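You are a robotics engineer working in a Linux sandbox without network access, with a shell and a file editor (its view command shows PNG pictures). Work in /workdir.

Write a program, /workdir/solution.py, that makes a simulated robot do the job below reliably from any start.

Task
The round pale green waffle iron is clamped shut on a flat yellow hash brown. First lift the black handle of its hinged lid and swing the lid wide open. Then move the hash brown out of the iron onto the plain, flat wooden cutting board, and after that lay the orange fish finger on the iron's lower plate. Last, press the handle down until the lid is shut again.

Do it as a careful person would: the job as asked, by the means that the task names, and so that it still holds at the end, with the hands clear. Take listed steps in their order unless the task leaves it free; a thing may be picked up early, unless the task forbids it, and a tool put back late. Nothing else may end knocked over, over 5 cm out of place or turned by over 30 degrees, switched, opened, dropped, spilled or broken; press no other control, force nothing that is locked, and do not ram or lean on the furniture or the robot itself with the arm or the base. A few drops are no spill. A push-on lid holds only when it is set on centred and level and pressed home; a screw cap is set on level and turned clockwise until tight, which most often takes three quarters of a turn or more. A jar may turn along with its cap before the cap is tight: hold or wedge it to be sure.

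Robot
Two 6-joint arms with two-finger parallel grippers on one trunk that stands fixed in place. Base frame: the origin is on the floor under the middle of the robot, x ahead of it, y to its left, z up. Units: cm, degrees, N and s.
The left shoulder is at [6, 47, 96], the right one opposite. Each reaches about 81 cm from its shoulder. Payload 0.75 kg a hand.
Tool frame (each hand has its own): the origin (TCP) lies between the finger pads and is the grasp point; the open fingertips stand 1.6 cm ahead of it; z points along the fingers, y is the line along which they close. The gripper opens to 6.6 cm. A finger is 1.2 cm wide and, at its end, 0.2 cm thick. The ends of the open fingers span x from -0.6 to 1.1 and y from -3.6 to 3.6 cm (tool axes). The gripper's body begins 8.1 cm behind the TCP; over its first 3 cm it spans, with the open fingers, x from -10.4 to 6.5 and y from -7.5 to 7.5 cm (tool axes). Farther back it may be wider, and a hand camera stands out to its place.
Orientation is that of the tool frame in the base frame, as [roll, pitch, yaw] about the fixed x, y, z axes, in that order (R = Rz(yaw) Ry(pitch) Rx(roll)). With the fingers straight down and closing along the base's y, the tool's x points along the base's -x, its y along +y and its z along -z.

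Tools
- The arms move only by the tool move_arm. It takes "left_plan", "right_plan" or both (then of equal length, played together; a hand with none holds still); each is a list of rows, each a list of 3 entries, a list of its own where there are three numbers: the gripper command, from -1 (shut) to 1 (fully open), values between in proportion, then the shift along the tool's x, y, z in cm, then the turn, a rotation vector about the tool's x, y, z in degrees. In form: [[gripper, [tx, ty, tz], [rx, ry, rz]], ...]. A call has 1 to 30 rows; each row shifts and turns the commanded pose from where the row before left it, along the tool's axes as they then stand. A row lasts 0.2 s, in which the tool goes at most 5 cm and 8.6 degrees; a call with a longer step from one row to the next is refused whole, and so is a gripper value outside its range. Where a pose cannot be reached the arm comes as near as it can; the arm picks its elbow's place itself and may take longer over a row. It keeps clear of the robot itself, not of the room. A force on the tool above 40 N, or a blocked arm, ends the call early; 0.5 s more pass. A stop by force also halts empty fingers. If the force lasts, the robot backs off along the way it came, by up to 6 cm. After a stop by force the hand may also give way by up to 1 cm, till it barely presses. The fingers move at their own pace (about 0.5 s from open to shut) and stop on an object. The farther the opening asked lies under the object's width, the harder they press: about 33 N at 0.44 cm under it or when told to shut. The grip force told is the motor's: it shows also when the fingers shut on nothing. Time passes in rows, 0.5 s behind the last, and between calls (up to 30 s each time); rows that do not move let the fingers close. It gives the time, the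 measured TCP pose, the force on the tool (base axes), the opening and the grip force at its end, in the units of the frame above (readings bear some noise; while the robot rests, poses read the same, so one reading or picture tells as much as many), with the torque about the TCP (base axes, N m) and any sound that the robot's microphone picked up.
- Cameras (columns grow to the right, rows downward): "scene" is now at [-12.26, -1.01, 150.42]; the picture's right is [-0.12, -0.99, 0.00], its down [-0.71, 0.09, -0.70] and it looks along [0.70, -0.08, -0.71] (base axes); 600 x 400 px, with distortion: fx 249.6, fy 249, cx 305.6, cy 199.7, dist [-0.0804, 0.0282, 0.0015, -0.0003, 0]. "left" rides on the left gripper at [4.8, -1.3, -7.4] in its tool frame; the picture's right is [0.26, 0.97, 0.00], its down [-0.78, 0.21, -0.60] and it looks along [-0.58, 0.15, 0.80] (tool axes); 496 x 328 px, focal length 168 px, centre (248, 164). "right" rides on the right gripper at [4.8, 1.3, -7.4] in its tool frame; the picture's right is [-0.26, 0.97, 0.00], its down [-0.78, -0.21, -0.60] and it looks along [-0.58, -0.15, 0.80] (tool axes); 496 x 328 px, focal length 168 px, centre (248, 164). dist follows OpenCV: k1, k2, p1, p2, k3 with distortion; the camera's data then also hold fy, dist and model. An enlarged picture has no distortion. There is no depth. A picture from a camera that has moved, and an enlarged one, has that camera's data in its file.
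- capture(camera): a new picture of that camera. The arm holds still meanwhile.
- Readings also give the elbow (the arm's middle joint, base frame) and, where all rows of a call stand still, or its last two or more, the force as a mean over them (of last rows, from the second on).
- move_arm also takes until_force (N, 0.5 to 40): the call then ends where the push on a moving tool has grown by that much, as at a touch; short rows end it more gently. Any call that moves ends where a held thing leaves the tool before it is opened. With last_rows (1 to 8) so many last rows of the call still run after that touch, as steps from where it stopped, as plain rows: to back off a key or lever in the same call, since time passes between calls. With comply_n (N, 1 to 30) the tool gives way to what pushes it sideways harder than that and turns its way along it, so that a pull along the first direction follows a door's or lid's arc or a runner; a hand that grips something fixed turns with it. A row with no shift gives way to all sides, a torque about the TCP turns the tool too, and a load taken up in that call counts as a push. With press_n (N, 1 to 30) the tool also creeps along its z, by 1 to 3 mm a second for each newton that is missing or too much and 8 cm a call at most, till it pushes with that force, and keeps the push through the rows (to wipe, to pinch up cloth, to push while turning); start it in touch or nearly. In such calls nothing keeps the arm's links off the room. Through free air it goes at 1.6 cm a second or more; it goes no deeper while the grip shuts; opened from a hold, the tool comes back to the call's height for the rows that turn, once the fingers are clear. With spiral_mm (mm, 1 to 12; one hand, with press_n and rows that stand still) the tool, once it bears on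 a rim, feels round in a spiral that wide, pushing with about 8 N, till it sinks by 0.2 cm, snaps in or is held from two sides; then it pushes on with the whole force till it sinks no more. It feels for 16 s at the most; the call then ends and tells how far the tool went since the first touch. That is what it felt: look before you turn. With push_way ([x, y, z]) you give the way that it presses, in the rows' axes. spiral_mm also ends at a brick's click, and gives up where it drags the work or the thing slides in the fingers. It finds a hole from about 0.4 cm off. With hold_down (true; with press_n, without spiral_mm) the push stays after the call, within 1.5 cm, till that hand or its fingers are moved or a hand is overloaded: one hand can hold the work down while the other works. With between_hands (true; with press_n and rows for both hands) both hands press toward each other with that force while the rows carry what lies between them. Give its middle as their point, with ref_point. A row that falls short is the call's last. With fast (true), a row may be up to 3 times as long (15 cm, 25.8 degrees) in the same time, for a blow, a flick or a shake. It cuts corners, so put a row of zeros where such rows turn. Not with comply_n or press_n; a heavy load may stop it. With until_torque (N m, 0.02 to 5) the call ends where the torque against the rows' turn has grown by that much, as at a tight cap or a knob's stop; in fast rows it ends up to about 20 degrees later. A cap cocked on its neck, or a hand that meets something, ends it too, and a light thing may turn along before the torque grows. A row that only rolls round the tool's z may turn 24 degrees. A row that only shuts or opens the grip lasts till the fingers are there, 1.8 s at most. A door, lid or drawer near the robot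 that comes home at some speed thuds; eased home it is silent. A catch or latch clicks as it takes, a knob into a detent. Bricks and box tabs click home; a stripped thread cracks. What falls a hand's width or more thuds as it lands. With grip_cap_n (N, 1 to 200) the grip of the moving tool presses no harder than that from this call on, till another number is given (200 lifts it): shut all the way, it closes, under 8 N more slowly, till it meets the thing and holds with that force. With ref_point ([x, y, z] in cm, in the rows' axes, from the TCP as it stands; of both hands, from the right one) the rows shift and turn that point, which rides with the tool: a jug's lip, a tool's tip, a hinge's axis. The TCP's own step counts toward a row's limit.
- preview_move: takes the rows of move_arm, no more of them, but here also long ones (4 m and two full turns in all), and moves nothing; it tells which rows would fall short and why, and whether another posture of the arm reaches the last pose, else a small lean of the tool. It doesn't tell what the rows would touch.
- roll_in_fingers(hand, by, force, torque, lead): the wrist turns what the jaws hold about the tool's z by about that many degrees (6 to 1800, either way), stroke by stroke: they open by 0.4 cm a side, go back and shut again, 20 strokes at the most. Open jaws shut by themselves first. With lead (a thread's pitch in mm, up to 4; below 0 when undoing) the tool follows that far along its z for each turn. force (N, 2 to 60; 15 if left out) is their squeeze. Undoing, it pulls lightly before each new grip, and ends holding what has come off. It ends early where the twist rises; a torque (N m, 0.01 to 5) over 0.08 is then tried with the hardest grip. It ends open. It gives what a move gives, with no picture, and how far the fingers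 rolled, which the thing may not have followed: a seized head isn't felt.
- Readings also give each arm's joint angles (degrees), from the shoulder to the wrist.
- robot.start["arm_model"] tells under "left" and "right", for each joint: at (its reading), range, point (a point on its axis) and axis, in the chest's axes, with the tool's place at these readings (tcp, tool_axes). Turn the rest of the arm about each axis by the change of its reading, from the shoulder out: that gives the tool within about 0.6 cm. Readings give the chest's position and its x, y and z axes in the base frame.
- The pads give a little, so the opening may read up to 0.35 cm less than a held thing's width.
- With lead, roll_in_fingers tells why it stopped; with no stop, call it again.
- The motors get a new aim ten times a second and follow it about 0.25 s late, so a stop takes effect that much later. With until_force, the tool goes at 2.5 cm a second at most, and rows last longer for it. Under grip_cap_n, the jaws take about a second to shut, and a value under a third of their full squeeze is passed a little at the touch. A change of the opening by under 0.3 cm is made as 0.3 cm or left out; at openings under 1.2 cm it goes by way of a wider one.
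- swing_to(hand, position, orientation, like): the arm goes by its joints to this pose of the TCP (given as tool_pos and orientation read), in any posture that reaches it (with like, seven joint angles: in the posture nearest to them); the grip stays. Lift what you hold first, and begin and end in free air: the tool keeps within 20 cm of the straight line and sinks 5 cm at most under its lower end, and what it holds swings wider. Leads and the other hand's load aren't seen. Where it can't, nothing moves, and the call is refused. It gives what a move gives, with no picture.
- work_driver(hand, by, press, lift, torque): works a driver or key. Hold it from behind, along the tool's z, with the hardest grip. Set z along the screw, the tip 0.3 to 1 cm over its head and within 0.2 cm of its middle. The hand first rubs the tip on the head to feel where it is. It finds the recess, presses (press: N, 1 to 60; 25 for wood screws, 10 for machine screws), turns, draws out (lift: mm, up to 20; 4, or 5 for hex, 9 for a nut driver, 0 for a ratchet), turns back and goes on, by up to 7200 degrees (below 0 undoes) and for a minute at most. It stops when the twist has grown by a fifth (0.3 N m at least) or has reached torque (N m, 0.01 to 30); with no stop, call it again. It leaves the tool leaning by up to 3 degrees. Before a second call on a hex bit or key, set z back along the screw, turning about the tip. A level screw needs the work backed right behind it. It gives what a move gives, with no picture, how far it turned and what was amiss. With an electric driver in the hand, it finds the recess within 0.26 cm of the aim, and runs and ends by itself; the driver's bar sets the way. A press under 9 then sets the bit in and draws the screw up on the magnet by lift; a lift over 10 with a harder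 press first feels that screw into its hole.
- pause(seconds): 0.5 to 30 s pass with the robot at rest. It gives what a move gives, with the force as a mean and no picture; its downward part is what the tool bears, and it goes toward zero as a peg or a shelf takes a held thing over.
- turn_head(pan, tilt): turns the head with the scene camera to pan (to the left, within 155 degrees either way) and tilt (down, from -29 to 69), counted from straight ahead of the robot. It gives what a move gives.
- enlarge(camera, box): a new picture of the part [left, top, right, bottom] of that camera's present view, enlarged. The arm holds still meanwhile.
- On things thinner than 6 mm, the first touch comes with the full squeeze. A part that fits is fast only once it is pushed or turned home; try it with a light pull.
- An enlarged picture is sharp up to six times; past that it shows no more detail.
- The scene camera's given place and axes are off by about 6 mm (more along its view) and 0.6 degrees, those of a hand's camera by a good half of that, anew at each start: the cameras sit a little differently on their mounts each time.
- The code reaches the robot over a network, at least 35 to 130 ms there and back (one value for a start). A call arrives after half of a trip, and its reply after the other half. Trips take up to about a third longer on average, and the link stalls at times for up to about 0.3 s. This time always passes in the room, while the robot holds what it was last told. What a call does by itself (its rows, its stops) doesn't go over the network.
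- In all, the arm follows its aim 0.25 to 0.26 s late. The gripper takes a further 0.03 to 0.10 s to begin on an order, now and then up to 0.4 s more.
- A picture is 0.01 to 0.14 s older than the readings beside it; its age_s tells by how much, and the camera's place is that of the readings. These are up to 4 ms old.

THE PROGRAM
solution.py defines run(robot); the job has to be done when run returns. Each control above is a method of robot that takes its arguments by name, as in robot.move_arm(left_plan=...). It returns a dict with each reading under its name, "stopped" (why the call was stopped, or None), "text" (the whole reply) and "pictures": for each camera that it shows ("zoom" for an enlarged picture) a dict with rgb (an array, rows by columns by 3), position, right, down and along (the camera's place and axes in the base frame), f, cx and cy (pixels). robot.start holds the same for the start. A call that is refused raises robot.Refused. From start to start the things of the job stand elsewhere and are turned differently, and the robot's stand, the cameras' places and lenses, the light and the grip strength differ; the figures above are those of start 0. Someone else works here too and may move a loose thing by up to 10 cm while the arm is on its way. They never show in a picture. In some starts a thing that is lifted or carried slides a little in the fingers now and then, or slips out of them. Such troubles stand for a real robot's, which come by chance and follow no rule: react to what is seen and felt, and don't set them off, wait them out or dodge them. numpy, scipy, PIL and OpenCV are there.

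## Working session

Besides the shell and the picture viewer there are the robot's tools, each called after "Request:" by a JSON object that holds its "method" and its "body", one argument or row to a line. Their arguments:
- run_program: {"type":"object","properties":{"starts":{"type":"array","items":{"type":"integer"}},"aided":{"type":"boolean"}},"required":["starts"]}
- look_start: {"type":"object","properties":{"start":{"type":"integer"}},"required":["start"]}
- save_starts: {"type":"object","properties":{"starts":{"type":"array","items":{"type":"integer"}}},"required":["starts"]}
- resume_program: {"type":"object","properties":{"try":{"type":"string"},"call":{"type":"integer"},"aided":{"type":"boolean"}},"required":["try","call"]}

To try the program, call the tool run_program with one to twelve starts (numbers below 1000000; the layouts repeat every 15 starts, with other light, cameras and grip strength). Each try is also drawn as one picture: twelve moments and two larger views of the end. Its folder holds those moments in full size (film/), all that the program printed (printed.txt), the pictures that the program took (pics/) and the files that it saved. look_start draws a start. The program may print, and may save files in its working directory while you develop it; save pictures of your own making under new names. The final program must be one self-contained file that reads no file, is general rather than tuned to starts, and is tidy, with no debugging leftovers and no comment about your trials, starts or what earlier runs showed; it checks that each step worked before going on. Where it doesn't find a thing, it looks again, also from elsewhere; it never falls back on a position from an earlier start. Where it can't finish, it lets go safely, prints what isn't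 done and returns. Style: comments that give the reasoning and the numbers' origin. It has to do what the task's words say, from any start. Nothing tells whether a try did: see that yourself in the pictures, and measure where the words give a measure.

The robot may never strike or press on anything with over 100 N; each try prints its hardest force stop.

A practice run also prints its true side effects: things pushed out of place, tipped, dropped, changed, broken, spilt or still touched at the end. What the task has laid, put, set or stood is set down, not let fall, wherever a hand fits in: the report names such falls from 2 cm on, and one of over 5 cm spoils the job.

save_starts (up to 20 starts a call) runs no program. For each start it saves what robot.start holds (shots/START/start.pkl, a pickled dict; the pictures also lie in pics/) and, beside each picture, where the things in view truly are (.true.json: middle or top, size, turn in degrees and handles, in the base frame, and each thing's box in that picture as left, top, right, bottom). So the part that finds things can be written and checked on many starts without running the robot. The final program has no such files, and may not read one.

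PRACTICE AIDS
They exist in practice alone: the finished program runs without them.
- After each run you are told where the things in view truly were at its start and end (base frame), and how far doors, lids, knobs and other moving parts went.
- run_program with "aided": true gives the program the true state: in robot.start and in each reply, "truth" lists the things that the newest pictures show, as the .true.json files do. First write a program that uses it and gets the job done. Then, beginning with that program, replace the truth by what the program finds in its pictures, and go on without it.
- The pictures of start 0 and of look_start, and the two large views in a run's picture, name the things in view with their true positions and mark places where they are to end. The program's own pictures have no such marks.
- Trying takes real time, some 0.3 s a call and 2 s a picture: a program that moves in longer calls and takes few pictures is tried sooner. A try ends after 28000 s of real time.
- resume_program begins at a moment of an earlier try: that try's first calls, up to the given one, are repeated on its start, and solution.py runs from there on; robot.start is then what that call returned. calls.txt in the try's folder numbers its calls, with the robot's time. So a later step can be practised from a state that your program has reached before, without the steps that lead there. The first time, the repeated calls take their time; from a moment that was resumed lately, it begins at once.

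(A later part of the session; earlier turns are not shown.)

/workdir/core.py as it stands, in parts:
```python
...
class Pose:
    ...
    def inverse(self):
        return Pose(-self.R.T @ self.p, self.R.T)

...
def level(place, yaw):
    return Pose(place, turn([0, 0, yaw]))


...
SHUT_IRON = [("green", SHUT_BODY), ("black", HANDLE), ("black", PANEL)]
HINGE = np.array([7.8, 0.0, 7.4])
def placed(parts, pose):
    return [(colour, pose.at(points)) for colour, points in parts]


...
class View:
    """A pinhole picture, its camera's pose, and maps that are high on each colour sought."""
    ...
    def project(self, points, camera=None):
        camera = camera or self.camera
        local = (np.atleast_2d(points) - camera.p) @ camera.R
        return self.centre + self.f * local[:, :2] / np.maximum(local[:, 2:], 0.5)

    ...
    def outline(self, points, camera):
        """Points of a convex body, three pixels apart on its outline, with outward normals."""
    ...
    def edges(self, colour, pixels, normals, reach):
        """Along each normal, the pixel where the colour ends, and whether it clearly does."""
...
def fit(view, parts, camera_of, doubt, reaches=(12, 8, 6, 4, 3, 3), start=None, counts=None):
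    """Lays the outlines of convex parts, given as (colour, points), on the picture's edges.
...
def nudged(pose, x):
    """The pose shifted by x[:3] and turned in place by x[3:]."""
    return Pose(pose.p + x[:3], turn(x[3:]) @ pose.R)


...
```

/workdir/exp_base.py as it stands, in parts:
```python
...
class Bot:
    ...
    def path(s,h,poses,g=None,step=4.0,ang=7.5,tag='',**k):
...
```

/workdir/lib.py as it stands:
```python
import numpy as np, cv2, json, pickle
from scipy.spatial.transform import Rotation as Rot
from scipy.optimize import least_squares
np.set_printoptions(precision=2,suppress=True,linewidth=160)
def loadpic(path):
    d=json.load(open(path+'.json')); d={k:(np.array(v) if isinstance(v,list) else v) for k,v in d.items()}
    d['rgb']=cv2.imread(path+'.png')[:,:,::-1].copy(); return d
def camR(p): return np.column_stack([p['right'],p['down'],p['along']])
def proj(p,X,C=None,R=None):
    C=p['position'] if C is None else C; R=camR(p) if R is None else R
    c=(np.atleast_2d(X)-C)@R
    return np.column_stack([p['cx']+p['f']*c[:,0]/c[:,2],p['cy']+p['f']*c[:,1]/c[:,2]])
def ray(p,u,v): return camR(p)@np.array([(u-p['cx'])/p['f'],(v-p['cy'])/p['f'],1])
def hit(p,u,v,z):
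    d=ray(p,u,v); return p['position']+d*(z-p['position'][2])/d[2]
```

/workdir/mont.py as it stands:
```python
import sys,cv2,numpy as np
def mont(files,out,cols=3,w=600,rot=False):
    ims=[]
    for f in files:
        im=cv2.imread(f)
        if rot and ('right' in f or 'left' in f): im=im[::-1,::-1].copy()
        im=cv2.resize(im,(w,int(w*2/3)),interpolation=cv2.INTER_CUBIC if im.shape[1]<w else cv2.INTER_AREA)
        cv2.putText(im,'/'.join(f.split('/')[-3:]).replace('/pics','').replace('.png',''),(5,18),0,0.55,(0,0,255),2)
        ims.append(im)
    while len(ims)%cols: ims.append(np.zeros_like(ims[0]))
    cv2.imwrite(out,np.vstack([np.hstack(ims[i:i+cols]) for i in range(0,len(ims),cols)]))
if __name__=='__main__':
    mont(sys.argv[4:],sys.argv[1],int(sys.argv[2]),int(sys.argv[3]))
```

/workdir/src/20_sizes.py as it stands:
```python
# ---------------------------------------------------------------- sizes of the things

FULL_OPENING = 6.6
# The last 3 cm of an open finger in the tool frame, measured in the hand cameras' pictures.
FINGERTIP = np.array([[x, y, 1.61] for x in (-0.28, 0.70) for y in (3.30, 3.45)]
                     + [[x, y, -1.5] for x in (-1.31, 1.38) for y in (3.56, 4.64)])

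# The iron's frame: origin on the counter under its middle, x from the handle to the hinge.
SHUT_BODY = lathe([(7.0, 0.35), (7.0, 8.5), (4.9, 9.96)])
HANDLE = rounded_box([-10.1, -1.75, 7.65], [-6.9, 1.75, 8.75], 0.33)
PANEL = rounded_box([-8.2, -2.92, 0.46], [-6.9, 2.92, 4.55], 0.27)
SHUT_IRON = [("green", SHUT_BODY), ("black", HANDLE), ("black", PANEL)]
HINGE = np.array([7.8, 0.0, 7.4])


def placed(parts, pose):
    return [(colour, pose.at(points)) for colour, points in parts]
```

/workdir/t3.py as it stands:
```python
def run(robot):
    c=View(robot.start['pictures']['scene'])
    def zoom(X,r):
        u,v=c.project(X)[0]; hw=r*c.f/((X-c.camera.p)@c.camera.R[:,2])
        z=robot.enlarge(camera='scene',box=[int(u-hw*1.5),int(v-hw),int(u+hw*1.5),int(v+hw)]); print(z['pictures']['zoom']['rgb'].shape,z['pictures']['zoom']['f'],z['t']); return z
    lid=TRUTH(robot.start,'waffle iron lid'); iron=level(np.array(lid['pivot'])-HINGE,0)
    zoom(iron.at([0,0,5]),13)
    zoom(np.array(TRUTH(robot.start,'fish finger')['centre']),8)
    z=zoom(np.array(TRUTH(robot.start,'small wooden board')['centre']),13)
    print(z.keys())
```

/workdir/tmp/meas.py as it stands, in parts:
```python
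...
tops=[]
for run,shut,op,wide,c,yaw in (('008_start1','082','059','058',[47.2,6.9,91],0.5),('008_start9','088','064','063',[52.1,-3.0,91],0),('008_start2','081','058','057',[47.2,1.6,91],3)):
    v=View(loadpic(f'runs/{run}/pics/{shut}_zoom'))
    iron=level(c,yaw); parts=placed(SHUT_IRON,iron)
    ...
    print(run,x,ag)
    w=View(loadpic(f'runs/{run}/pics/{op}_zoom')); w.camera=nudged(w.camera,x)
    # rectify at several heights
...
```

Request:
{"method": "run_program", "body": {
  "starts": [3,4,6,7,8,10,12,13],
  "aided": true
}}

```text
start 3: the program crashed; ended at 0 s after 1 calls; force stops 0; side effects: none; picture: runs/009_start3/film.png
truly, at the start (base frame, cm): waffle iron lid middle [46.8, 2.0, 99.5], turned to -0.0 degrees (shut 0.0, open 100.0); small wooden board top [44.0, 23.0, 92.2], turned 0.0 degrees; fish finger middle [41.3, -9.9, 91.8], turned -173.0 degrees; small wooden board middle [44.0, 23.0, 91.6], turned 0.0 degrees; juice glass middle [63.0, 59.0, 95.3], turned -90.0 degrees
truly, at the end (base frame, cm): waffle iron lid middle [46.8, 2.0, 99.5], turned to -0.0 degrees (shut 0.0, open 100.0); small wooden board top [44.0, 23.0, 92.2], turned 0.0 degrees; fish finger middle [41.3, -9.9, 91.8], turned -173.0 degrees; small wooden board middle [44.0, 23.0, 91.6], turned 0.0 degrees; juice glass middle [63.0, 59.0, 95.3], turned -90.0 degrees
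truly, parts that move: waffle iron lid turns from 0 (shut) to 100 (open) degrees: -0 at the start, -0 to -0 on the way, -0 at the end
Traceback (most recent call last):
  File "solution.py", line 431, in run
    zoom(iron.at([0,0,5]),13)
    ~~~~^^^^^^^^^^^^^^^^^^^^^
  File "solution.py", line 429, in zoom
    z=robot.enlarge(camera='scene',box=[int(u-hw*1.5),int(v-hw),int(u+hw*1.5),int(v+hw)]); print(z['pictures']['zoom']['rgb'].shape,z['pictures']['zoom']['f'],z['t']); return z
                                                                                                                                                               ~^^^^^
KeyError: 't'

start 4: the program crashed; ended at 0 s after 1 calls; force stops 0; side effects: none; picture: runs/009_start4/film.png
truly, at the start (base frame, cm): waffle iron lid middle [46.8, 2.0, 99.5], turned to -0.0 degrees (shut 0.0, open 100.0); small wooden board top [44.0, 23.0, 92.2], turned 0.0 degrees; fish finger middle [39.4, -12.8, 91.8], turned 30.0 degrees; small wooden board middle [44.0, 23.0, 91.6], turned 0.0 degrees; juice glass middle [63.0, 59.0, 95.3], turned -90.0 degrees
truly, at the end (base frame, cm): waffle iron lid middle [46.8, 2.0, 99.5], turned to -0.0 degrees (shut 0.0, open 100.0); small wooden board top [44.0, 23.0, 92.2], turned 0.0 degrees; fish finger middle [39.4, -12.8, 91.8], turned 30.0 degrees; small wooden board middle [44.0, 23.0, 91.6], turned 0.0 degrees; juice glass middle [63.0, 59.0, 95.3], turned -90.0 degrees
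truly, parts that move: waffle iron lid turns from 0 (shut) to 100 (open) degrees: -0 at the start, -0 to -0 on the way, -0 at the end
Traceback (most recent call last):
  File "solution.py", line 431, in run
    zoom(iron.at([0,0,5]),13)
    ~~~~^^^^^^^^^^^^^^^^^^^^^
  File "solution.py", line 429, in zoom
    z=robot.enlarge(camera='scene',box=[int(u-hw*1.5),int(v-hw),int(u+hw*1.5),int(v+hw)]); print(z['pictures']['zoom']['rgb'].shape,z['pictures']['zoom']['f'],z['t']); return z
                                                                                                                                                               ~^^^^^
KeyError: 't'

start 6: the program crashed; ended at 0 s after 1 calls; force stops 0; side effects: none; picture: runs/009_start6/film.png
truly, at the start (base frame, cm): waffle iron lid middle [46.8, 2.0, 99.5], turned to -0.0 degrees (shut 0.0, open 100.0); small wooden board top [44.0, 23.0, 92.2], turned 0.0 degrees; fish finger middle [43.1, -8.6, 91.8], turned 178.0 degrees; small wooden board middle [44.0, 23.0, 91.6], turned 0.0 degrees; juice glass middle [63.0, 59.0, 95.3], turned -90.0 degrees
truly, at the end (base frame, cm): waffle iron lid middle [46.8, 2.0, 99.5], turned to -0.0 degrees (shut 0.0, open 100.0); small wooden board top [44.0, 23.0, 92.2], turned 0.0 degrees; fish finger middle [43.1, -8.6, 91.8], turned 178.0 degrees; small wooden board middle [44.0, 23.0, 91.6], turned 0.0 degrees; juice glass middle [63.0, 59.0, 95.3], turned -90.0 degrees
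truly, parts that move: waffle iron lid turns from 0 (shut) to 100 (open) degrees: -0 at the start, -0 to -0 on the way, -0 at the end
Traceback (most recent call last):
  File "solution.py", line 431, in run
    zoom(iron.at([0,0,5]),13)
    ~~~~^^^^^^^^^^^^^^^^^^^^^
  File "solution.py", line 429, in zoom
    z=robot.enlarge(camera='scene',box=[int(u-hw*1.5),int(v-hw),int(u+hw*1.5),int(v+hw)]); print(z['pictures']['zoom']['rgb'].shape,z['pictures']['zoom']['f'],z['t']); return z
                                                                                                                                                               ~^^^^^
KeyError: 't'

start 7: the program crashed; ended at 0 s after 1 calls; force stops 0; side effects: none; picture: runs/009_start7/film.png
truly, at the start (base frame, cm): waffle iron lid middle [46.8, 2.0, 99.5], turned to -0.0 degrees (shut 0.0, open 100.0); small wooden board top [44.0, 23.0, 92.2], turned 0.0 degrees; fish finger middle [51.6, -12.9, 91.8], turned 87.0 degrees; waffle iron top [47.0, 2.0, 95.8], turned -90.0 degrees; small wooden board middle [44.0, 23.0, 91.6], turned 0.0 degrees; juice glass middle [63.0, 59.0, 95.3], turned -90.0 degrees
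truly, at the end (base frame, cm): waffle iron lid middle [46.8, 2.0, 99.5], turned to -0.0 degrees (shut 0.0, open 100.0); small wooden board top [44.0, 23.0, 92.2], turned 0.0 degrees; fish finger middle [51.6, -12.9, 91.8], turned 87.0 degrees; waffle iron top [47.0, 2.0, 95.8], turned -90.0 degrees; small wooden board middle [44.0, 23.0, 91.6], turned 0.0 degrees; juice glass middle [63.0, 59.0, 95.3], turned -90.0 degrees
truly, parts that move: waffle iron lid turns from 0 (shut) to 100 (open) degrees: -0 at the start, -0 to -0 on the way, -0 at the end
Traceback (most recent call last):
  File "solution.py", line 431, in run
    zoom(iron.at([0,0,5]),13)
    ~~~~^^^^^^^^^^^^^^^^^^^^^
  File "solution.py", line 429, in zoom
    z=robot.enlarge(camera='scene',box=[int(u-hw*1.5),int(v-hw),int(u+hw*1.5),int(v+hw)]); print(z['pictures']['zoom']['rgb'].shape,z['pictures']['zoom']['f'],z['t']); return z
                                                                                                                                                               ~^^^^^
KeyError: 't'

start 8: the program crashed; ended at 0 s after 1 calls; force stops 0; side effects: none; picture: runs/009_start8/film.png
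truly, at the start (base frame, cm): waffle iron lid middle [46.8, 2.0, 99.5], turned to -0.0 degrees (shut 0.0, open 100.0); small wooden board top [44.0, 23.0, 92.2], turned 0.0 degrees; fish finger middle [34.7, -15.0, 91.8], turned -14.0 degrees; small wooden board middle [44.0, 23.0, 91.6], turned 0.0 degrees; juice glass middle [63.0, 59.0, 95.3], turned -90.0 degrees
truly, at the end (base frame, cm): waffle iron lid middle [46.8, 2.0, 99.5], turned to -0.0 degrees (shut 0.0, open 100.0); small wooden board top [44.0, 23.0, 92.2], turned 0.0 degrees; fish finger middle [34.7, -15.0, 91.8], turned -14.0 degrees; small wooden board middle [44.0, 23.0, 91.6], turned 0.0 degrees; juice glass middle [63.0, 59.0, 95.3], turned -90.0 degrees
truly, parts that move: waffle iron lid turns from 0 (shut) to 100 (open) degrees: -0 at the start, -0 to -0 on the way, -0 at the end
Traceback (most recent call last):
  File "solution.py", line 431, in run
    zoom(iron.at([0,0,5]),13)
    ~~~~^^^^^^^^^^^^^^^^^^^^^
  File "solution.py", line 429, in zoom
    z=robot.enlarge(camera='scene',box=[int(u-hw*1.5),int(v-hw),int(u+hw*1.5),int(v+hw)]); print(z['pictures']['zoom']['rgb'].shape,z['pictures']['zoom']['f'],z['t']); return z
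                                                                                                                                                               ~^^^^^
KeyError: 't'

start 10: the program crashed; ended at 0 s after 1 calls; force stops 0; side effects: none; picture: runs/009_start10/film.png
truly, at the start (base frame, cm): waffle iron lid middle [46.8, 7.0, 99.5], turned to -0.0 degrees (shut 0.0, open 100.0); small wooden board top [44.0, 28.0, 92.2], turned 0.0 degrees; fish finger middle [33.2, -5.0, 91.8], turned -41.0 degrees; small wooden board middle [44.0, 28.0, 91.6], turned 0.0 degrees; juice glass middle [63.0, 64.0, 95.3], turned -90.0 degrees
truly, at the end (base frame, cm): waffle iron lid middle [46.8, 7.0, 99.5], turned to -0.0 degrees (shut 0.0, open 100.0); small wooden board top [44.0, 28.0, 92.2], turned 0.0 degrees; fish finger middle [33.2, -5.0, 91.8], turned -41.0 degrees; small wooden board middle [44.0, 28.0, 91.6], turned 0.0 degrees; juice glass middle [63.0, 64.0, 95.3], turned -90.0 degrees
truly, parts that move: waffle iron lid turns from 0 (shut) to 100 (open) degrees: -0 at the start, -0 to -0 on the way, -0 at the end
Traceback (most recent call last):
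  File "solution.py", line 431, in run
    zoom(iron.at([0,0,5]),13)
    ~~~~^^^^^^^^^^^^^^^^^^^^^
  File "solution.py", line 429, in zoom
    z=robot.enlarge(camera='scene',box=[int(u-hw*1.5),int(v-hw),int(u+hw*1.5),int(v+hw)]); print(z['pictures']['zoom']['rgb'].shape,z['pictures']['zoom']['f'],z['t']); return z
                                                                                                                                                               ~^^^^^
KeyError: 't'

start 12: the program crashed; ended at 0 s after 1 calls; force stops 0; side effects: none; picture: runs/009_start12/film.png
truly, at the start (base frame, cm): waffle iron lid middle [46.8, 2.0, 99.5], turned to -0.0 degrees (shut 0.0, open 100.0); small wooden board top [44.0, 23.0, 92.2], turned 0.0 degrees; fish finger middle [52.1, -13.3, 91.8], turned 115.0 degrees; small wooden board middle [44.0, 23.0, 91.6], turned 0.0 degrees; juice glass middle [63.0, 59.0, 95.3], turned -90.0 degrees
truly, at the end (base frame, cm): waffle iron lid middle [46.8, 2.0, 99.5], turned to -0.0 degrees (shut 0.0, open 100.0); small wooden board top [44.0, 23.0, 92.2], turned 0.0 degrees; fish finger middle [52.1, -13.3, 91.8], turned 115.0 degrees; small wooden board middle [44.0, 23.0, 91.6], turned 0.0 degrees; juice glass middle [63.0, 59.0, 95.3], turned -90.0 degrees
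truly, parts that move: waffle iron lid turns from 0 (shut) to 100 (open) degrees: -0 at the start, -0 to -0 on the way, -0 at the end
Traceback (most recent call last):
  File "solution.py", line 431, in run
    zoom(iron.at([0,0,5]),13)
    ~~~~^^^^^^^^^^^^^^^^^^^^^
  File "solution.py", line 429, in zoom
    z=robot.enlarge(camera='scene',box=[int(u-hw*1.5),int(v-hw),int(u+hw*1.5),int(v+hw)]); print(z['pictures']['zoom']['rgb'].shape,z['pictures']['zoom']['f'],z['t']); return z
                                                                                                                                                               ~^^^^^
KeyError: 't'

start 13: the program crashed; ended at 0 s after 1 calls; force stops 0; side effects: none; picture: runs/009_start13/film.png
truly, at the start (base frame, cm): waffle iron lid middle [46.8, 2.0, 99.5], turned to -0.0 degrees (shut 0.0, open 100.0); small wooden board top [44.0, 23.0, 92.2], turned 0.0 degrees; fish finger middle [49.9, -12.7, 91.8], turned -23.0 degrees; small wooden board middle [44.0, 23.0, 91.6], turned 0.0 degrees; juice glass middle [63.0, 59.0, 95.3], turned -90.0 degrees
truly, at the end (base frame, cm): waffle iron lid middle [46.8, 2.0, 99.5], turned to -0.0 degrees (shut 0.0, open 100.0); small wooden board top [44.0, 23.0, 92.2], turned 0.0 degrees; fish finger middle [49.9, -12.7, 91.8], turned -23.0 degrees; small wooden board middle [44.0, 23.0, 91.6], turned 0.0 degrees; juice glass middle [63.0, 59.0, 95.3], turned -90.0 degrees
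truly, parts that move: waffle iron lid turns from 0 (shut) to 100 (open) degrees: -0 at the start, -0 to -0 on the way, -0 at the end
Traceback (most recent call last):
  File "solution.py", line 431, in run
    zoom(iron.at([0,0,5]),13)
    ~~~~^^^^^^^^^^^^^^^^^^^^^
  File "solution.py", line 429, in zoom
    z=robot.enlarge(camera='scene',box=[int(u-hw*1.5),int(v-hw),int(u+hw*1.5),int(v+hw)]); print(z['pictures']['zoom']['rgb'].shape,z['pictures']['zoom']['f'],z['t']); return z
                                                                                                                                                               ~^^^^^
KeyError: 't'
```

```bash
cd /workdir && sed -i "s/,z\['t'\]); return z/); return z/" t3.py && cat src/10_geom.py src/20_sizes.py src/30_vision.py src/50_arm.py src/dbg.py t3.py > solution.py; grep -n "lid 9[0-9]\|lid 100" runs/008_start[19]/printed.txt | cut -c1-200 | head -20
```

```text
runs/008_start1/printed.txt:35:56.8 l p[ 55.85   7.48 114.93] c-r[0.55 0.53 0.6 ] F[-18.2, 7.5, -3.6] w3.24/1.3 q4 77.2 q6 37.9 lid 91.5 H[56.1, 7.0, 115.0] iron [47.1, 7.0, 94.6] -90.0 t0 
runs/008_start1/printed.txt:36:58.5 l p[ 57.67   7.48 114.74] c-r[0.47 0.54 0.55] F[-19.2, 9.4, -2.7] w3.24/1.0 q4 74.5 q6 36.3 lid 98.0 H[58.0, 7.0, 114.7] iron [47.1, 7.0, 94.6] -90.0 t0 
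runs/008_start1/printed.txt:37:59.8 l p[ 58.36   7.42 114.67] c-r[0.63 0.6  0.34] F[-23.4, 9.7, -3.5] w3.28/2.3 q4 73.0 q6 35.9 lid 100.0 H[58.7, 6.9, 114.6] iron [47.2, 7.0, 94.6] -91.0 t0 
runs/008_start1/printed.txt:38:62.9 r p[ 36.41  -2.82 103.67] c-r[-0.22 -0.41  1.68] F[10.0, 13.7, -0.4] w0.0/0.0 q4 96.4 q6 30.2 lid 100.0 H[58.7, 6.9, 114.6] iron [47.2, 7.0, 94.6] -91.0 t0 
runs/008_start1/printed.txt:39:67.3 r p[ 29.9  -46.58 116.03] c-r[ 0.16 -0.18  0.12] F[-9.5, 2.0, -12.5] w0.0/0.0 q4 88.1 q6 110.8 lid 100.0 H[58.8, 7.0, 114.6] iron [47.2, 6.9, 94.6] -90.0 t0 
runs/008_start1/printed.txt:40:68.3 l p[ 57.97   7.75 114.51] c-r[-0.76  0.6   2.58] F[20.0, -12.5, -0.6] w3.2/0.1 q4 74.6 q6 35.9 lid 100.0 H[58.7, 7.0, 114.6] iron [47.2, 6.9, 94.6] -90.0 t0 
runs/008_start1/printed.txt:41:69.5 l p[ 54.63  12.71 114.89] c-r[-0.71  0.55  2.14] F[16.9, -9.0, 1.1] w3.2/0.1 q4 89.7 q6 40.9 lid 100.0 H[58.7, 7.0, 114.6] iron [47.2, 6.9, 94.6] -90.0 t0 
runs/008_start1/printed.txt:42:76.1 l p[ 34.79  30.08 114.91] c-r[-0.32  0.17  0.47] F[9.4, -5.0, 8.5] w3.2/0.0 q4 103.7 q6 66.5 lid 100.0 H[58.7, 7.0, 114.6] iron [47.2, 6.9, 94.6] -90.0 t0 
runs/008_start1/printed.txt:45:82.7 l p[ 54.62  13.26 115.21] c-r[-0.   -0.18 -0.34] F[2.4, 1.6, 5.7] w3.2/0.0 q4 90.3 q6 40.8 lid 100.0 H[58.7, 7.0, 114.6] iron [47.2, 6.9, 94.6] -90.0 t0 
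runs/008_start1/printed.txt:46:84.7 l p[ 57.88   7.94 114.83] c-r[ 0.07 -0.19  0.38] F[-15.7, 10.5, -2.2] w3.2/0.0 q4 74.9 q6 35.6 lid 100.0 H[58.7, 7.0, 114.6] iron [47.2, 6.9, 94.6] -90.0 t0 
runs/008_start1/printed.txt:47:86.9 l p[ 54.66   8.17 114.67] c-r[-1.34 -0.    2.56] F[21.2, -11.1, 0.0] w3.24/1.2 q4 80.1 q6 39.4 lid 91.0 H[56.1, 6.9, 115.0] iron [47.2, 6.9, 94.6] -90.0 t0 
runs/008_start9/printed.txt:39:66.1 r p[ 60.85  -3.27 114.83] c-r[ 0.5  -0.69  0.53] F[-16.6, -8.5, -1.6] w3.23/0.8 q4 58.1 q6 30.1 lid 90.0 H[60.8, -3.0, 115.0] iron [52.2, -3.0, 94.6] -90.0 t0 
runs/008_start9/printed.txt:40:67.8 r p[ 62.55  -3.19 114.54] c-r[ 0.53 -0.78  0.58] F[-20.2, -9.5, -0.9] w3.23/0.9 q4 54.3 q6 28.2 lid 96.2 H[62.5, -3.0, 114.8] iron [52.2, -3.0, 94.6] -90.0 t0 
runs/008_start9/printed.txt:41:69.4 r p[ 63.62  -3.39 114.78] c-r[ 0.35 -0.61  0.09] F[-19.5, -11.1, 0.2] w3.23/1.3 q4 51.1 q6 27.4 lid 99.8 H[63.6, -3.0, 114.6] iron [52.2, -3.0, 94.6] -90.0 t0 
runs/008_start9/printed.txt:42:72.5 l p[ 41.28   6.81 103.75] c-r[-0.29  0.43  1.66] F[13.0, -12.2, 1.3] w0.0/25.5 q4 93.7 q6 37.5 lid 100.0 H[63.6, -3.0, 114.6] iron [52.2, -3.0, 94.6] -90.0 t0 
runs/008_start9/printed.txt:43:76.8 l p[ 30.1   46.77 115.84] c-r[-0.56  0.16  0.61] F[-0.7, -0.9, -11.4] w0.0/26.2 q4 90.5 q6 109.4 lid 100.0 H[63.7, -3.0, 114.6] iron [52.2, -3.0, 94.6] -90.0 t0 
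runs/008_start9/printed.txt:44:77.9 r p[ 63.11  -3.58 114.38] c-r[-0.9  -0.76  3.06] F[21.7, 14.5, -1.0] w3.19/0.0 q4 53.6 q6 27.8 lid 100.0 H[63.6, -3.0, 114.6] iron [52.2, -3.0, 94.6] -90.0 t0 
runs/008_start9/printed.txt:45:79.1 r p[ 59.62  -8.69 114.86] c-r[-0.75 -0.55  2.38] F[18.2, 10.8, 0.0] w3.19/0.0 q4 75.0 q6 31.5 lid 100.0 H[63.6, -3.0, 114.6] iron [52.2, -3.0, 94.6] -90.0 t0 
runs/008_start9/printed.txt:46:85.6 r p[ 34.81 -30.03 114.8 ] c-r[-0.34 -0.22  0.42] F[9.4, 5.7, 8.2] w3.19/0.1 q4 103.1 q6 70.0 lid 100.0 H[63.6, -3.0, 114.6] iron [52.2, -3.0, 94.6] -90.0 t0 
runs/008_start9/printed.txt:49:92.3 r p[ 59.51  -9.09 115.31] c-r[0.08 0.14 0.34] F[-14.7, -9.1, -1.2] w3.19/0.0 q4 75.4 q6 31.8 lid 100.0 H[63.6, -3.0, 114.6] iron [52.2, -3.0, 94.6] -90.0 t0 
```

Request:
{"method": "run_program", "body": {
  "starts": [3,4,7,8,13],
  "aided": true
}}

```text
start 3: the program ran to its end; ended at 0 s after 3 calls; force stops 0; side effects: none; picture: runs/010_start3/film.png
truly, at the start (base frame, cm): waffle iron lid middle [46.8, 2.0, 99.5], turned to -0.0 degrees (shut 0.0, open 100.0); small wooden board top [44.0, 23.0, 92.2], turned 0.0 degrees; fish finger middle [41.3, -9.9, 91.8], turned -173.0 degrees; small wooden board middle [44.0, 23.0, 91.6], turned 0.0 degrees; juice glass middle [63.0, 59.0, 95.3], turned -90.0 degrees
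truly, at the end (base frame, cm): waffle iron lid middle [46.8, 2.0, 99.5], turned to -0.0 degrees (shut 0.0, open 100.0); small wooden board top [44.0, 23.0, 92.2], turned 0.0 degrees; fish finger middle [41.3, -9.9, 91.8], turned -173.0 degrees; small wooden board middle [44.0, 23.0, 91.6], turned 0.0 degrees; juice glass middle [63.0, 59.0, 95.3], turned -90.0 degrees
truly, parts that move: waffle iron lid turns from 0 (shut) to 100 (open) degrees: -0 at the start, -0 to -0 on the way, -0 at the end
(396, 600, 3) 1217.1
(396, 600, 3) 1902.8
(396, 600, 3) 1211.6
dict_keys(['stopped', 'text', '4.06 times; it has an f, cx and cy of its own', 'truth', 'pictures'])

start 4: the program ran to its end; ended at 0 s after 3 calls; force stops 0; side effects: none; picture: runs/010_start4/film.png
truly, at the start (base frame, cm): waffle iron lid middle [46.8, 2.0, 99.5], turned to -0.0 degrees (shut 0.0, open 100.0); small wooden board top [44.0, 23.0, 92.2], turned 0.0 degrees; fish finger middle [39.4, -12.8, 91.8], turned 30.0 degrees; small wooden board middle [44.0, 23.0, 91.6], turned 0.0 degrees; juice glass middle [63.0, 59.0, 95.3], turned -90.0 degrees
truly, at the end (base frame, cm): waffle iron lid middle [46.8, 2.0, 99.5], turned to -0.0 degrees (shut 0.0, open 100.0); small wooden board top [44.0, 23.0, 92.2], turned 0.0 degrees; fish finger middle [39.4, -12.8, 91.8], turned 30.0 degrees; small wooden board middle [44.0, 23.0, 91.6], turned 0.0 degrees; juice glass middle [63.0, 59.0, 95.3], turned -90.0 degrees
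truly, parts that move: waffle iron lid turns from 0 (shut) to 100 (open) degrees: -0 at the start, -0 to -0 on the way, -0 at the end
(396, 600, 3) 1191.9
(396, 600, 3) 1844.3
(396, 600, 3) 1148.9
dict_keys(['stopped', 'text', '3.75 times; it has an f, cx and cy of its own', 'truth', 'pictures'])

start 7: the program ran to its end; ended at 0 s after 3 calls; force stops 0; side effects: none; picture: runs/010_start7/film.png
truly, at the start (base frame, cm): waffle iron lid middle [46.8, 2.0, 99.5], turned to -0.0 degrees (shut 0.0, open 100.0); small wooden board top [44.0, 23.0, 92.2], turned 0.0 degrees; fish finger middle [51.6, -12.9, 91.8], turned 87.0 degrees; waffle iron top [47.0, 2.0, 95.8], turned -90.0 degrees; small wooden board middle [44.0, 23.0, 91.6], turned 0.0 degrees; juice glass middle [63.0, 59.0, 95.3], turned -90.0 degrees
truly, at the end (base frame, cm): waffle iron lid middle [46.8, 2.0, 99.5], turned to -0.0 degrees (shut 0.0, open 100.0); small wooden board top [44.0, 23.0, 92.2], turned 0.0 degrees; fish finger middle [51.6, -12.9, 91.8], turned 87.0 degrees; waffle iron top [47.0, 2.0, 95.8], turned -90.0 degrees; small wooden board middle [44.0, 23.0, 91.6], turned 0.0 degrees; juice glass middle [63.0, 59.0, 95.3], turned -90.0 degrees
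truly, parts that move: waffle iron lid turns from 0 (shut) to 100 (open) degrees: -0 at the start, -0 to -0 on the way, -0 at the end
(396, 600, 3) 1163.1
(396, 600, 3) 1929.9
(396, 600, 3) 1238.1
dict_keys(['stopped', 'text', '3.88 times; it has an f, cx and cy of its own', 'truth', 'pictures'])

start 8: the program ran to its end; ended at 0 s after 3 calls; force stops 0; side effects: none; picture: runs/010_start8/film.png
truly, at the start (base frame, cm): waffle iron lid middle [46.8, 2.0, 99.5], turned to -0.0 degrees (shut 0.0, open 100.0); small wooden board top [44.0, 23.0, 92.2], turned 0.0 degrees; fish finger middle [34.7, -15.0, 91.8], turned -14.0 degrees; small wooden board middle [44.0, 23.0, 91.6], turned 0.0 degrees; juice glass middle [63.0, 59.0, 95.3], turned -90.0 degrees
truly, at the end (base frame, cm): waffle iron lid middle [46.8, 2.0, 99.5], turned to -0.0 degrees (shut 0.0, open 100.0); small wooden board top [44.0, 23.0, 92.2], turned 0.0 degrees; fish finger middle [34.7, -15.0, 91.8], turned -14.0 degrees; small wooden board middle [44.0, 23.0, 91.6], turned 0.0 degrees; juice glass middle [63.0, 59.0, 95.3], turned -90.0 degrees
truly, parts that move: waffle iron lid turns from 0 (shut) to 100 (open) degrees: -0 at the start, -0 to -0 on the way, -0 at the end
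(396, 600, 3) 1211.8
(396, 600, 3) 1814.0
(396, 600, 3) 1193.4
dict_keys(['stopped', 'text', '3.67 times; it has an f, cx and cy of its own', 'truth', 'pictures'])

start 13: the program ran to its end; ended at 0 s after 3 calls; force stops 0; side effects: none; picture: runs/010_start13/film.png
truly, at the start (base frame, cm): waffle iron lid middle [46.8, 2.0, 99.5], turned to -0.0 degrees (shut 0.0, open 100.0); small wooden board top [44.0, 23.0, 92.2], turned 0.0 degrees; fish finger middle [49.9, -12.7, 91.8], turned -23.0 degrees; small wooden board middle [44.0, 23.0, 91.6], turned 0.0 degrees; juice glass middle [63.0, 59.0, 95.3], turned -90.0 degrees
truly, at the end (base frame, cm): waffle iron lid middle [46.8, 2.0, 99.5], turned to -0.0 degrees (shut 0.0, open 100.0); small wooden board top [44.0, 23.0, 92.2], turned 0.0 degrees; fish finger middle [49.9, -12.7, 91.8], turned -23.0 degrees; small wooden board middle [44.0, 23.0, 91.6], turned 0.0 degrees; juice glass middle [63.0, 59.0, 95.3], turned -90.0 degrees
truly, parts that move: waffle iron lid turns from 0 (shut) to 100 (open) degrees: -0 at the start, -0 to -0 on the way, -0 at the end
(396, 600, 3) 1208.9
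(396, 600, 3) 2109.5
(396, 600, 3) 1206.4
dict_keys(['stopped', 'text', '4.76 times; it has an f, cx and cy of its own', 'truth', 'pictures'])
```

```bash
cd /workdir && python3 mont.py tmp/m.png 5 390 $(for k in 001 002 003; do for s in 3 4 7 8 13; do ls runs/010_start$s/pics/${k}_zoom.png; done; done); ls runs/010_start3/pics; cat runs/010_start3/pics/002_zoom.json
```

```text
000_left.json
000_left.png
000_right.json
000_right.png
000_scene.json
000_scene.png
001_zoom.json
001_zoom.png
002_zoom.json
002_zoom.png
003_zoom.json
003_zoom.png
{"position": [-11.69, 0.31, 151.42], "right": [0.0341, -0.9994, 0.0], "down": [-0.6287, -0.0215, -0.7774], "along": [0.7769, 0.0265, -0.629], "f": 1902.8, "cx": 9.9, "cy": -123.8, "age_s": 0.027}
```

View /workdir/tmp/m.png

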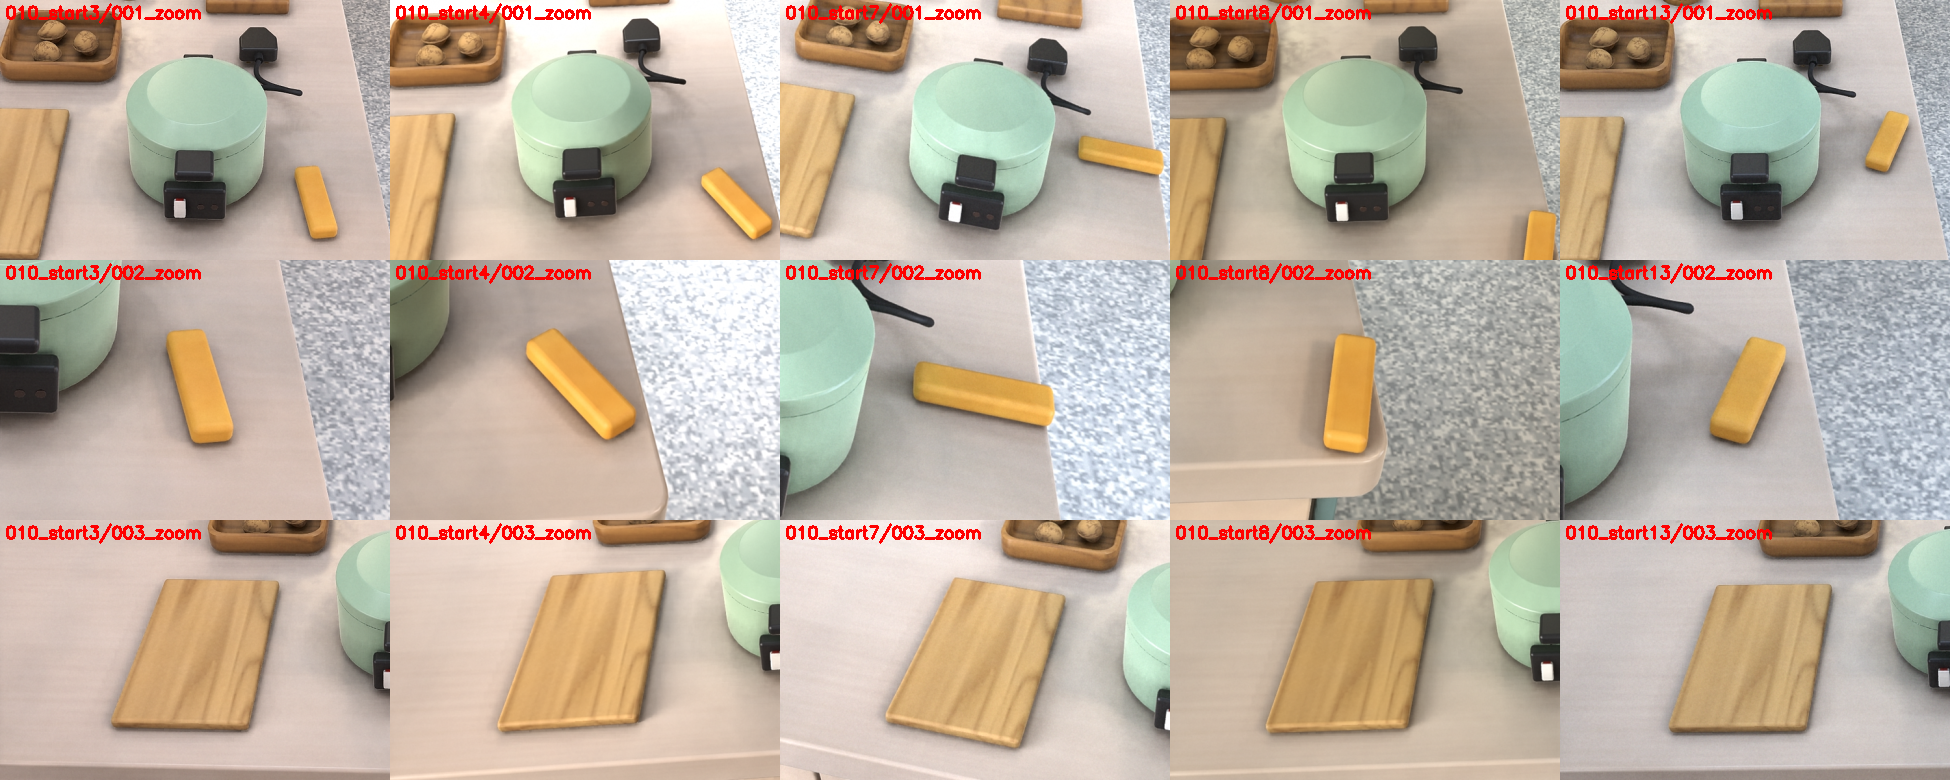

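```bash
cd /workdir && cat > tmp/shape.py <<'EOF'
import sys; sys.path.insert(0,'/workdir')
from core import *
from lib import loadpic
import json
from scipy.optimize import least_squares
np.set_printoptions(precision=2,suppress=True,linewidth=200)
def slab(corners,h,rc,re):
    a=np.radians(np.arange(0,360,15)); ring=np.column_stack([np.cos(a),np.sin(a)])
    P=[]
    for e in np.radians([0,30,60,90]):
        r=rc-re+re*np.cos(e)
        for z in (re-re*np.sin(e),h-re+re*np.sin(e)):
            for c in corners: P.append(np.column_stack([c+r*ring,np.full(len(a),z)]))
    return np.vstack(P)
def box(t): L,W,H,rc,re=t; return slab([np.array([x*(L/2-rc),y*(W/2-rc)]) for x in (1,-1) for y in (1,-1)],H,rc,re)
def tri(t): L,W,H,rc,re=t; return slab([np.array([L/2-rc,0]),np.array([-L/2+rc,W/2-rc]),np.array([-L/2+rc,-W/2+rc])],H,rc,re)
def calib(shape,t0,obs,colour='yellow',prior=[.3,.3,.1,.5,.5]):
    t=np.array(t0,float); X=np.zeros((len(obs),3))
    for it,reach in enumerate((10,6,4,3,3)):
        data=[]
        for (v,pose),x in zip(obs,X):
            P=shape(t); cam=(pose@level([x[0],x[1],0],x[2])).inverse()@v.camera
            rim,n=v.outline(P,cam); px=v.project(rim,cam); e,sh=v.edges(colour,px,n,reach)
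            data.append((e[sh],n[sh]))
        def res(z):
            P=shape(z[:5]); out=[]
            for (v,pose),x,(e,n) in zip(obs,z[5:].reshape(-1,3),data):
                cam=(pose@level([x[0],x[1],0],x[2])).inverse()@v.camera
                px=v.project(P,cam); out.append((px@n.T).max(0)-(e*n).sum(1))
            return np.concatenate(out+[(z[:5]-t0)/prior])
        r=least_squares(res,np.r_[t,X.ravel()],loss='soft_l1',f_scale=0.5); t=r.x[:5]; X=r.x[5:].reshape(-1,3)
    print(t,'rms',np.sqrt(np.mean(r.fun**2)),'median',np.median(abs(r.fun))); print(X)
F=[];B=[]
for s in (3,4,7,8,13):
    T=json.load(open(f'shots/{s}/pics/000_scene.true.json'))['things']
    g=lambda n:next(t for t in T if t['name']==n and 'centre' in t)
    v=View(loadpic(f'runs/010_start{s}/pics/001_zoom')); iron=level(np.array(g('waffle iron lid')['pivot'])-HINGE,0)
    x,ag=fit(v,placed(SHUT_IRON,iron),lambda x:nudged(v.camera,x),[1,1,1,.5,.5,.5],(30,20,12,8,5,3,3)); print(s,x,ag)
    for k,n,L in (('002','fish finger',F),('003','small wooden board',B)):
        w=View(loadpic(f'runs/010_start{s}/pics/{k}_zoom')); w.camera=nudged(w.camera,x)
        L.append((w,level(list(g(n)['centre'][:2])+[91],g(n)['yaw'])))
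calib(box,[8.5,2.6,1.6,0.5,0.45],F); calib(box,[20,13,1.2,0.5,0.3],B)
H=[]
for run,shut,op,wide,c,yaw in (('008_start1','082','059','058',[47.2,6.9,91],0.5),('008_start9','088','064','063',[52.1,-3.0,91],0),('008_start2','081','058','057',[47.2,1.6,91],3)):
    v=View(loadpic(f'runs/{run}/pics/{shut}_zoom'))
    iron=level(c,yaw); x,ag=fit(v,placed(SHUT_IRON,iron),lambda x:nudged(v.camera,x),[1,1,1,.5,.5,.5],(30,20,12,8,5,3,3))
    w=View(loadpic(f'runs/{run}/pics/{op}_zoom')); w.camera=nudged(w.camera,x); H.append((w,iron@level([0,0,4.8],0)))
calib(tri,[5.4,6.2,1.6,1.0,0.45],H)
EOF
python3 tmp/shape.py
```

```text
3 [-0.47  0.05 -0.03  0.26  0.03 -0.21] 0.9676470588235294
4 [-0.11 -0.25  0.17  0.04  0.39 -0.2 ] 0.913946587537092
7 [ 0.69  0.67 -0.45  0.19 -0.05 -0.04] 0.9239766081871345
8 [ 0.72 -0.67 -0.89 -0.3   0.09 -0.18] 0.936046511627907
13 [-0.25 -0.15  0.22 -0.    0.2  -0.37] 0.9520958083832335
[8.51 2.62 1.63 0.55 0.51] rms 0.5185691066587261 median 0.17643712313201831
[[ 0.16  0.01  0.33]
 [-0.16  0.05 -1.51]
 [ 0.05  0.11  0.19]
 [-0.13 -0.02  0.24]
 [-0.16 -0.07  0.16]]
[20.11 13.02  1.18  0.5   0.48] rms 0.610444989212158 median 0.24916180137955735
[[-0.19  0.01  0.5 ]
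 [-0.11  0.05  1.21]
 [-0.15 -0.04  0.12]
 [-0.1  -0.02  0.66]
 [-0.19 -0.03  0.12]]
[5.52 6.26 1.73 1.18 0.55] rms 0.8479128043888784 median 0.46492974452444
[[0.11 0.03 0.04]
 [0.18 0.02 0.04]
 [0.07 0.05 0.04]]
```

```bash
cd /workdir && mkdir -p old && cp -r src old/src_v1 && python3 - <<'EOF'
import pickle,numpy as np
np.set_printoptions(precision=2,suppress=True,linewidth=200)
s=pickle.load(open('shots/0/start.pkl','rb'))
print([k for k in s])
for side in ('left','right'):
    m=s['arm_model'][side]; print(np.array(m['range']).tolist()); print(np.array(m['point'])); 
import glob
for f in sorted(glob.glob('shots/*/start.pkl'),key=lambda f:int(f.split('/')[1])):
    s=pickle.load(open(f,'rb')); p=s['pictures']['scene']; print(f.split('/')[1],s.get('head pan, tilt'),p['position'],p['f'],p.get('fy'),s['left_tool_pos'],s['chest position'])
EOF
```

```text
['stopped', 'text', 't', 'left_tool_pos', 'left_orientation', 'left_wrist_force', 'left_ft_torque', 'left_grip_width', 'left_grip_force', 'left_joint angles', 'left_elbow', 'right_tool_pos', 'right_orientation', 'right_wrist_force', 'right_ft_torque', 'right_grip_width', 'right_grip_force', 'right_joint angles', 'right_elbow', 'chest position', 'chest axes', 'head pan, tilt', 'pictures', 'arm_model']
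[[-175.0, 175.0], [-104.0, 70.0], [0.0, 0.0], [2.0, 178.0], [-175.0, 175.0], [-105.0, 126.0], [-175.0, 175.0]]
[[ 6.   47.   -4.8 ]
 [ 6.   47.    0.  ]
 [ 6.   47.    0.  ]
 [ 1.72 46.99 30.28]
 [20.68 47.04 36.63]
 [30.17 47.07 39.81]
 [30.11 47.06 29.33]]
[[-175.0, 175.0], [-104.0, 70.0], [0.0, 0.0], [2.0, 178.0], [-175.0, 175.0], [-105.0, 126.0], [-175.0, 175.0]]
[[  6.   -47.    -4.81]
 [  6.   -47.     0.  ]
 [  6.   -47.     0.  ]
 [  1.76 -47.    30.29]
 [ 20.74 -47.    36.61]
 [ 30.22 -47.    39.77]
 [ 30.14 -46.98  29.3 ]]
0 [-6.8, 45.5] [-12.26  -1.01 150.42] 249.6 249.0 [30.06, 47.06, 115.84] [0.01, -0.0, 96.0]
1 [7.5, 38.4] [-11.71   1.18 151.51] 276.7 276.0 [30.02, 47.05, 115.85] [0.0, -0.0, 96.01]
2 [9.7, 38.5] [-11.77   1.54 151.5 ] 295.3 294.5 [30.03, 47.0, 115.82] [0.0, 0.0, 96.0]
3 [2.0, 39.0] [-11.69   0.31 151.42] 298.3 297.5 [30.06, 47.05, 115.76] [0.0, 0.01, 96.01]
4 [-4.1, 34.5] [-11.41  -0.66 152.13] 306.5 305.7 [30.05, 47.02, 115.78] [0.02, 0.0, 96.01]
5 [9.4, 38.5] [-11.76   1.48 151.5 ] 331.9 331.1 [30.01, 46.97, 115.83] [0.01, 0.01, 96.01]
6 [3.2, 38.1] [-11.63   0.5  151.55] 328.0 327.2 [30.05, 47.02, 115.79] [-0.02, 0.0, 96.0]
7 [13.9, 33.9] [-11.62   2.25 152.24] 319.5 318.6 [30.04, 47.02, 115.83] [0.01, 0.0, 96.02]
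8 [-2.4, 44.0] [-12.07  -0.37 150.64] 325.6 324.8 [30.01, 46.97, 115.85] [-0.0, 0.02, 96.0]
9 [6.1, 33.1] [-11.36   1.   152.36] 251.1 250.4 [30.0, 47.04, 115.8] [0.0, 0.01, 96.01]
10 [4.4, 48.0] [-12.45   0.64 150.06] 320.1 319.2 [30.02, 46.97, 115.78] [0.0, 0.02, 96.01]
11 [5.8, 44.9] [-12.19   0.86 150.5 ] 267.7 267.0 [30.05, 47.02, 115.81] [-0.0, -0.01, 95.99]
12 [6.0, 32.9] [-11.34   0.98 152.4 ] 309.1 308.3 [30.03, 47.03, 115.77] [0.0, 0.02, 96.01]
13 [-0.2, 44.3] [-12.09  -0.04 150.6 ] 253.2 252.5 [30.06, 47.01, 115.77] [-0.02, -0.0, 96.0]
14 [5.5, 49.2] [-12.58   0.78 149.88] 285.6 284.8 [30.04, 47.07, 115.77] [-0.0, 0.0, 95.99]
15 [20.3, 50.5] [-13.18   2.79 149.7 ] 258.8 258.1 [30.07, 47.01, 115.84] [-0.02, -0.0, 96.01]
16 [10.7, 47.0] [-12.48   1.55 150.2 ] 282.2 281.4 [30.01, 47.07, 115.84] [-0.0, -0.01, 96.02]
17 [1.3, 37.6] [-11.58   0.2  151.64] 335.2 334.3 [30.03, 46.98, 115.83] [0.0, 0.01, 96.01]
18 [9.6, 34.7] [-11.52   1.55 152.11] 326.0 325.2 [30.03, 47.03, 115.75] [-0.0, 0.0, 95.99]
19 [19.3, 34.4] [-11.91   3.07 152.15] 272.3 271.6 [30.05, 47.01, 115.79] [0.01, -0.01, 96.0]
```

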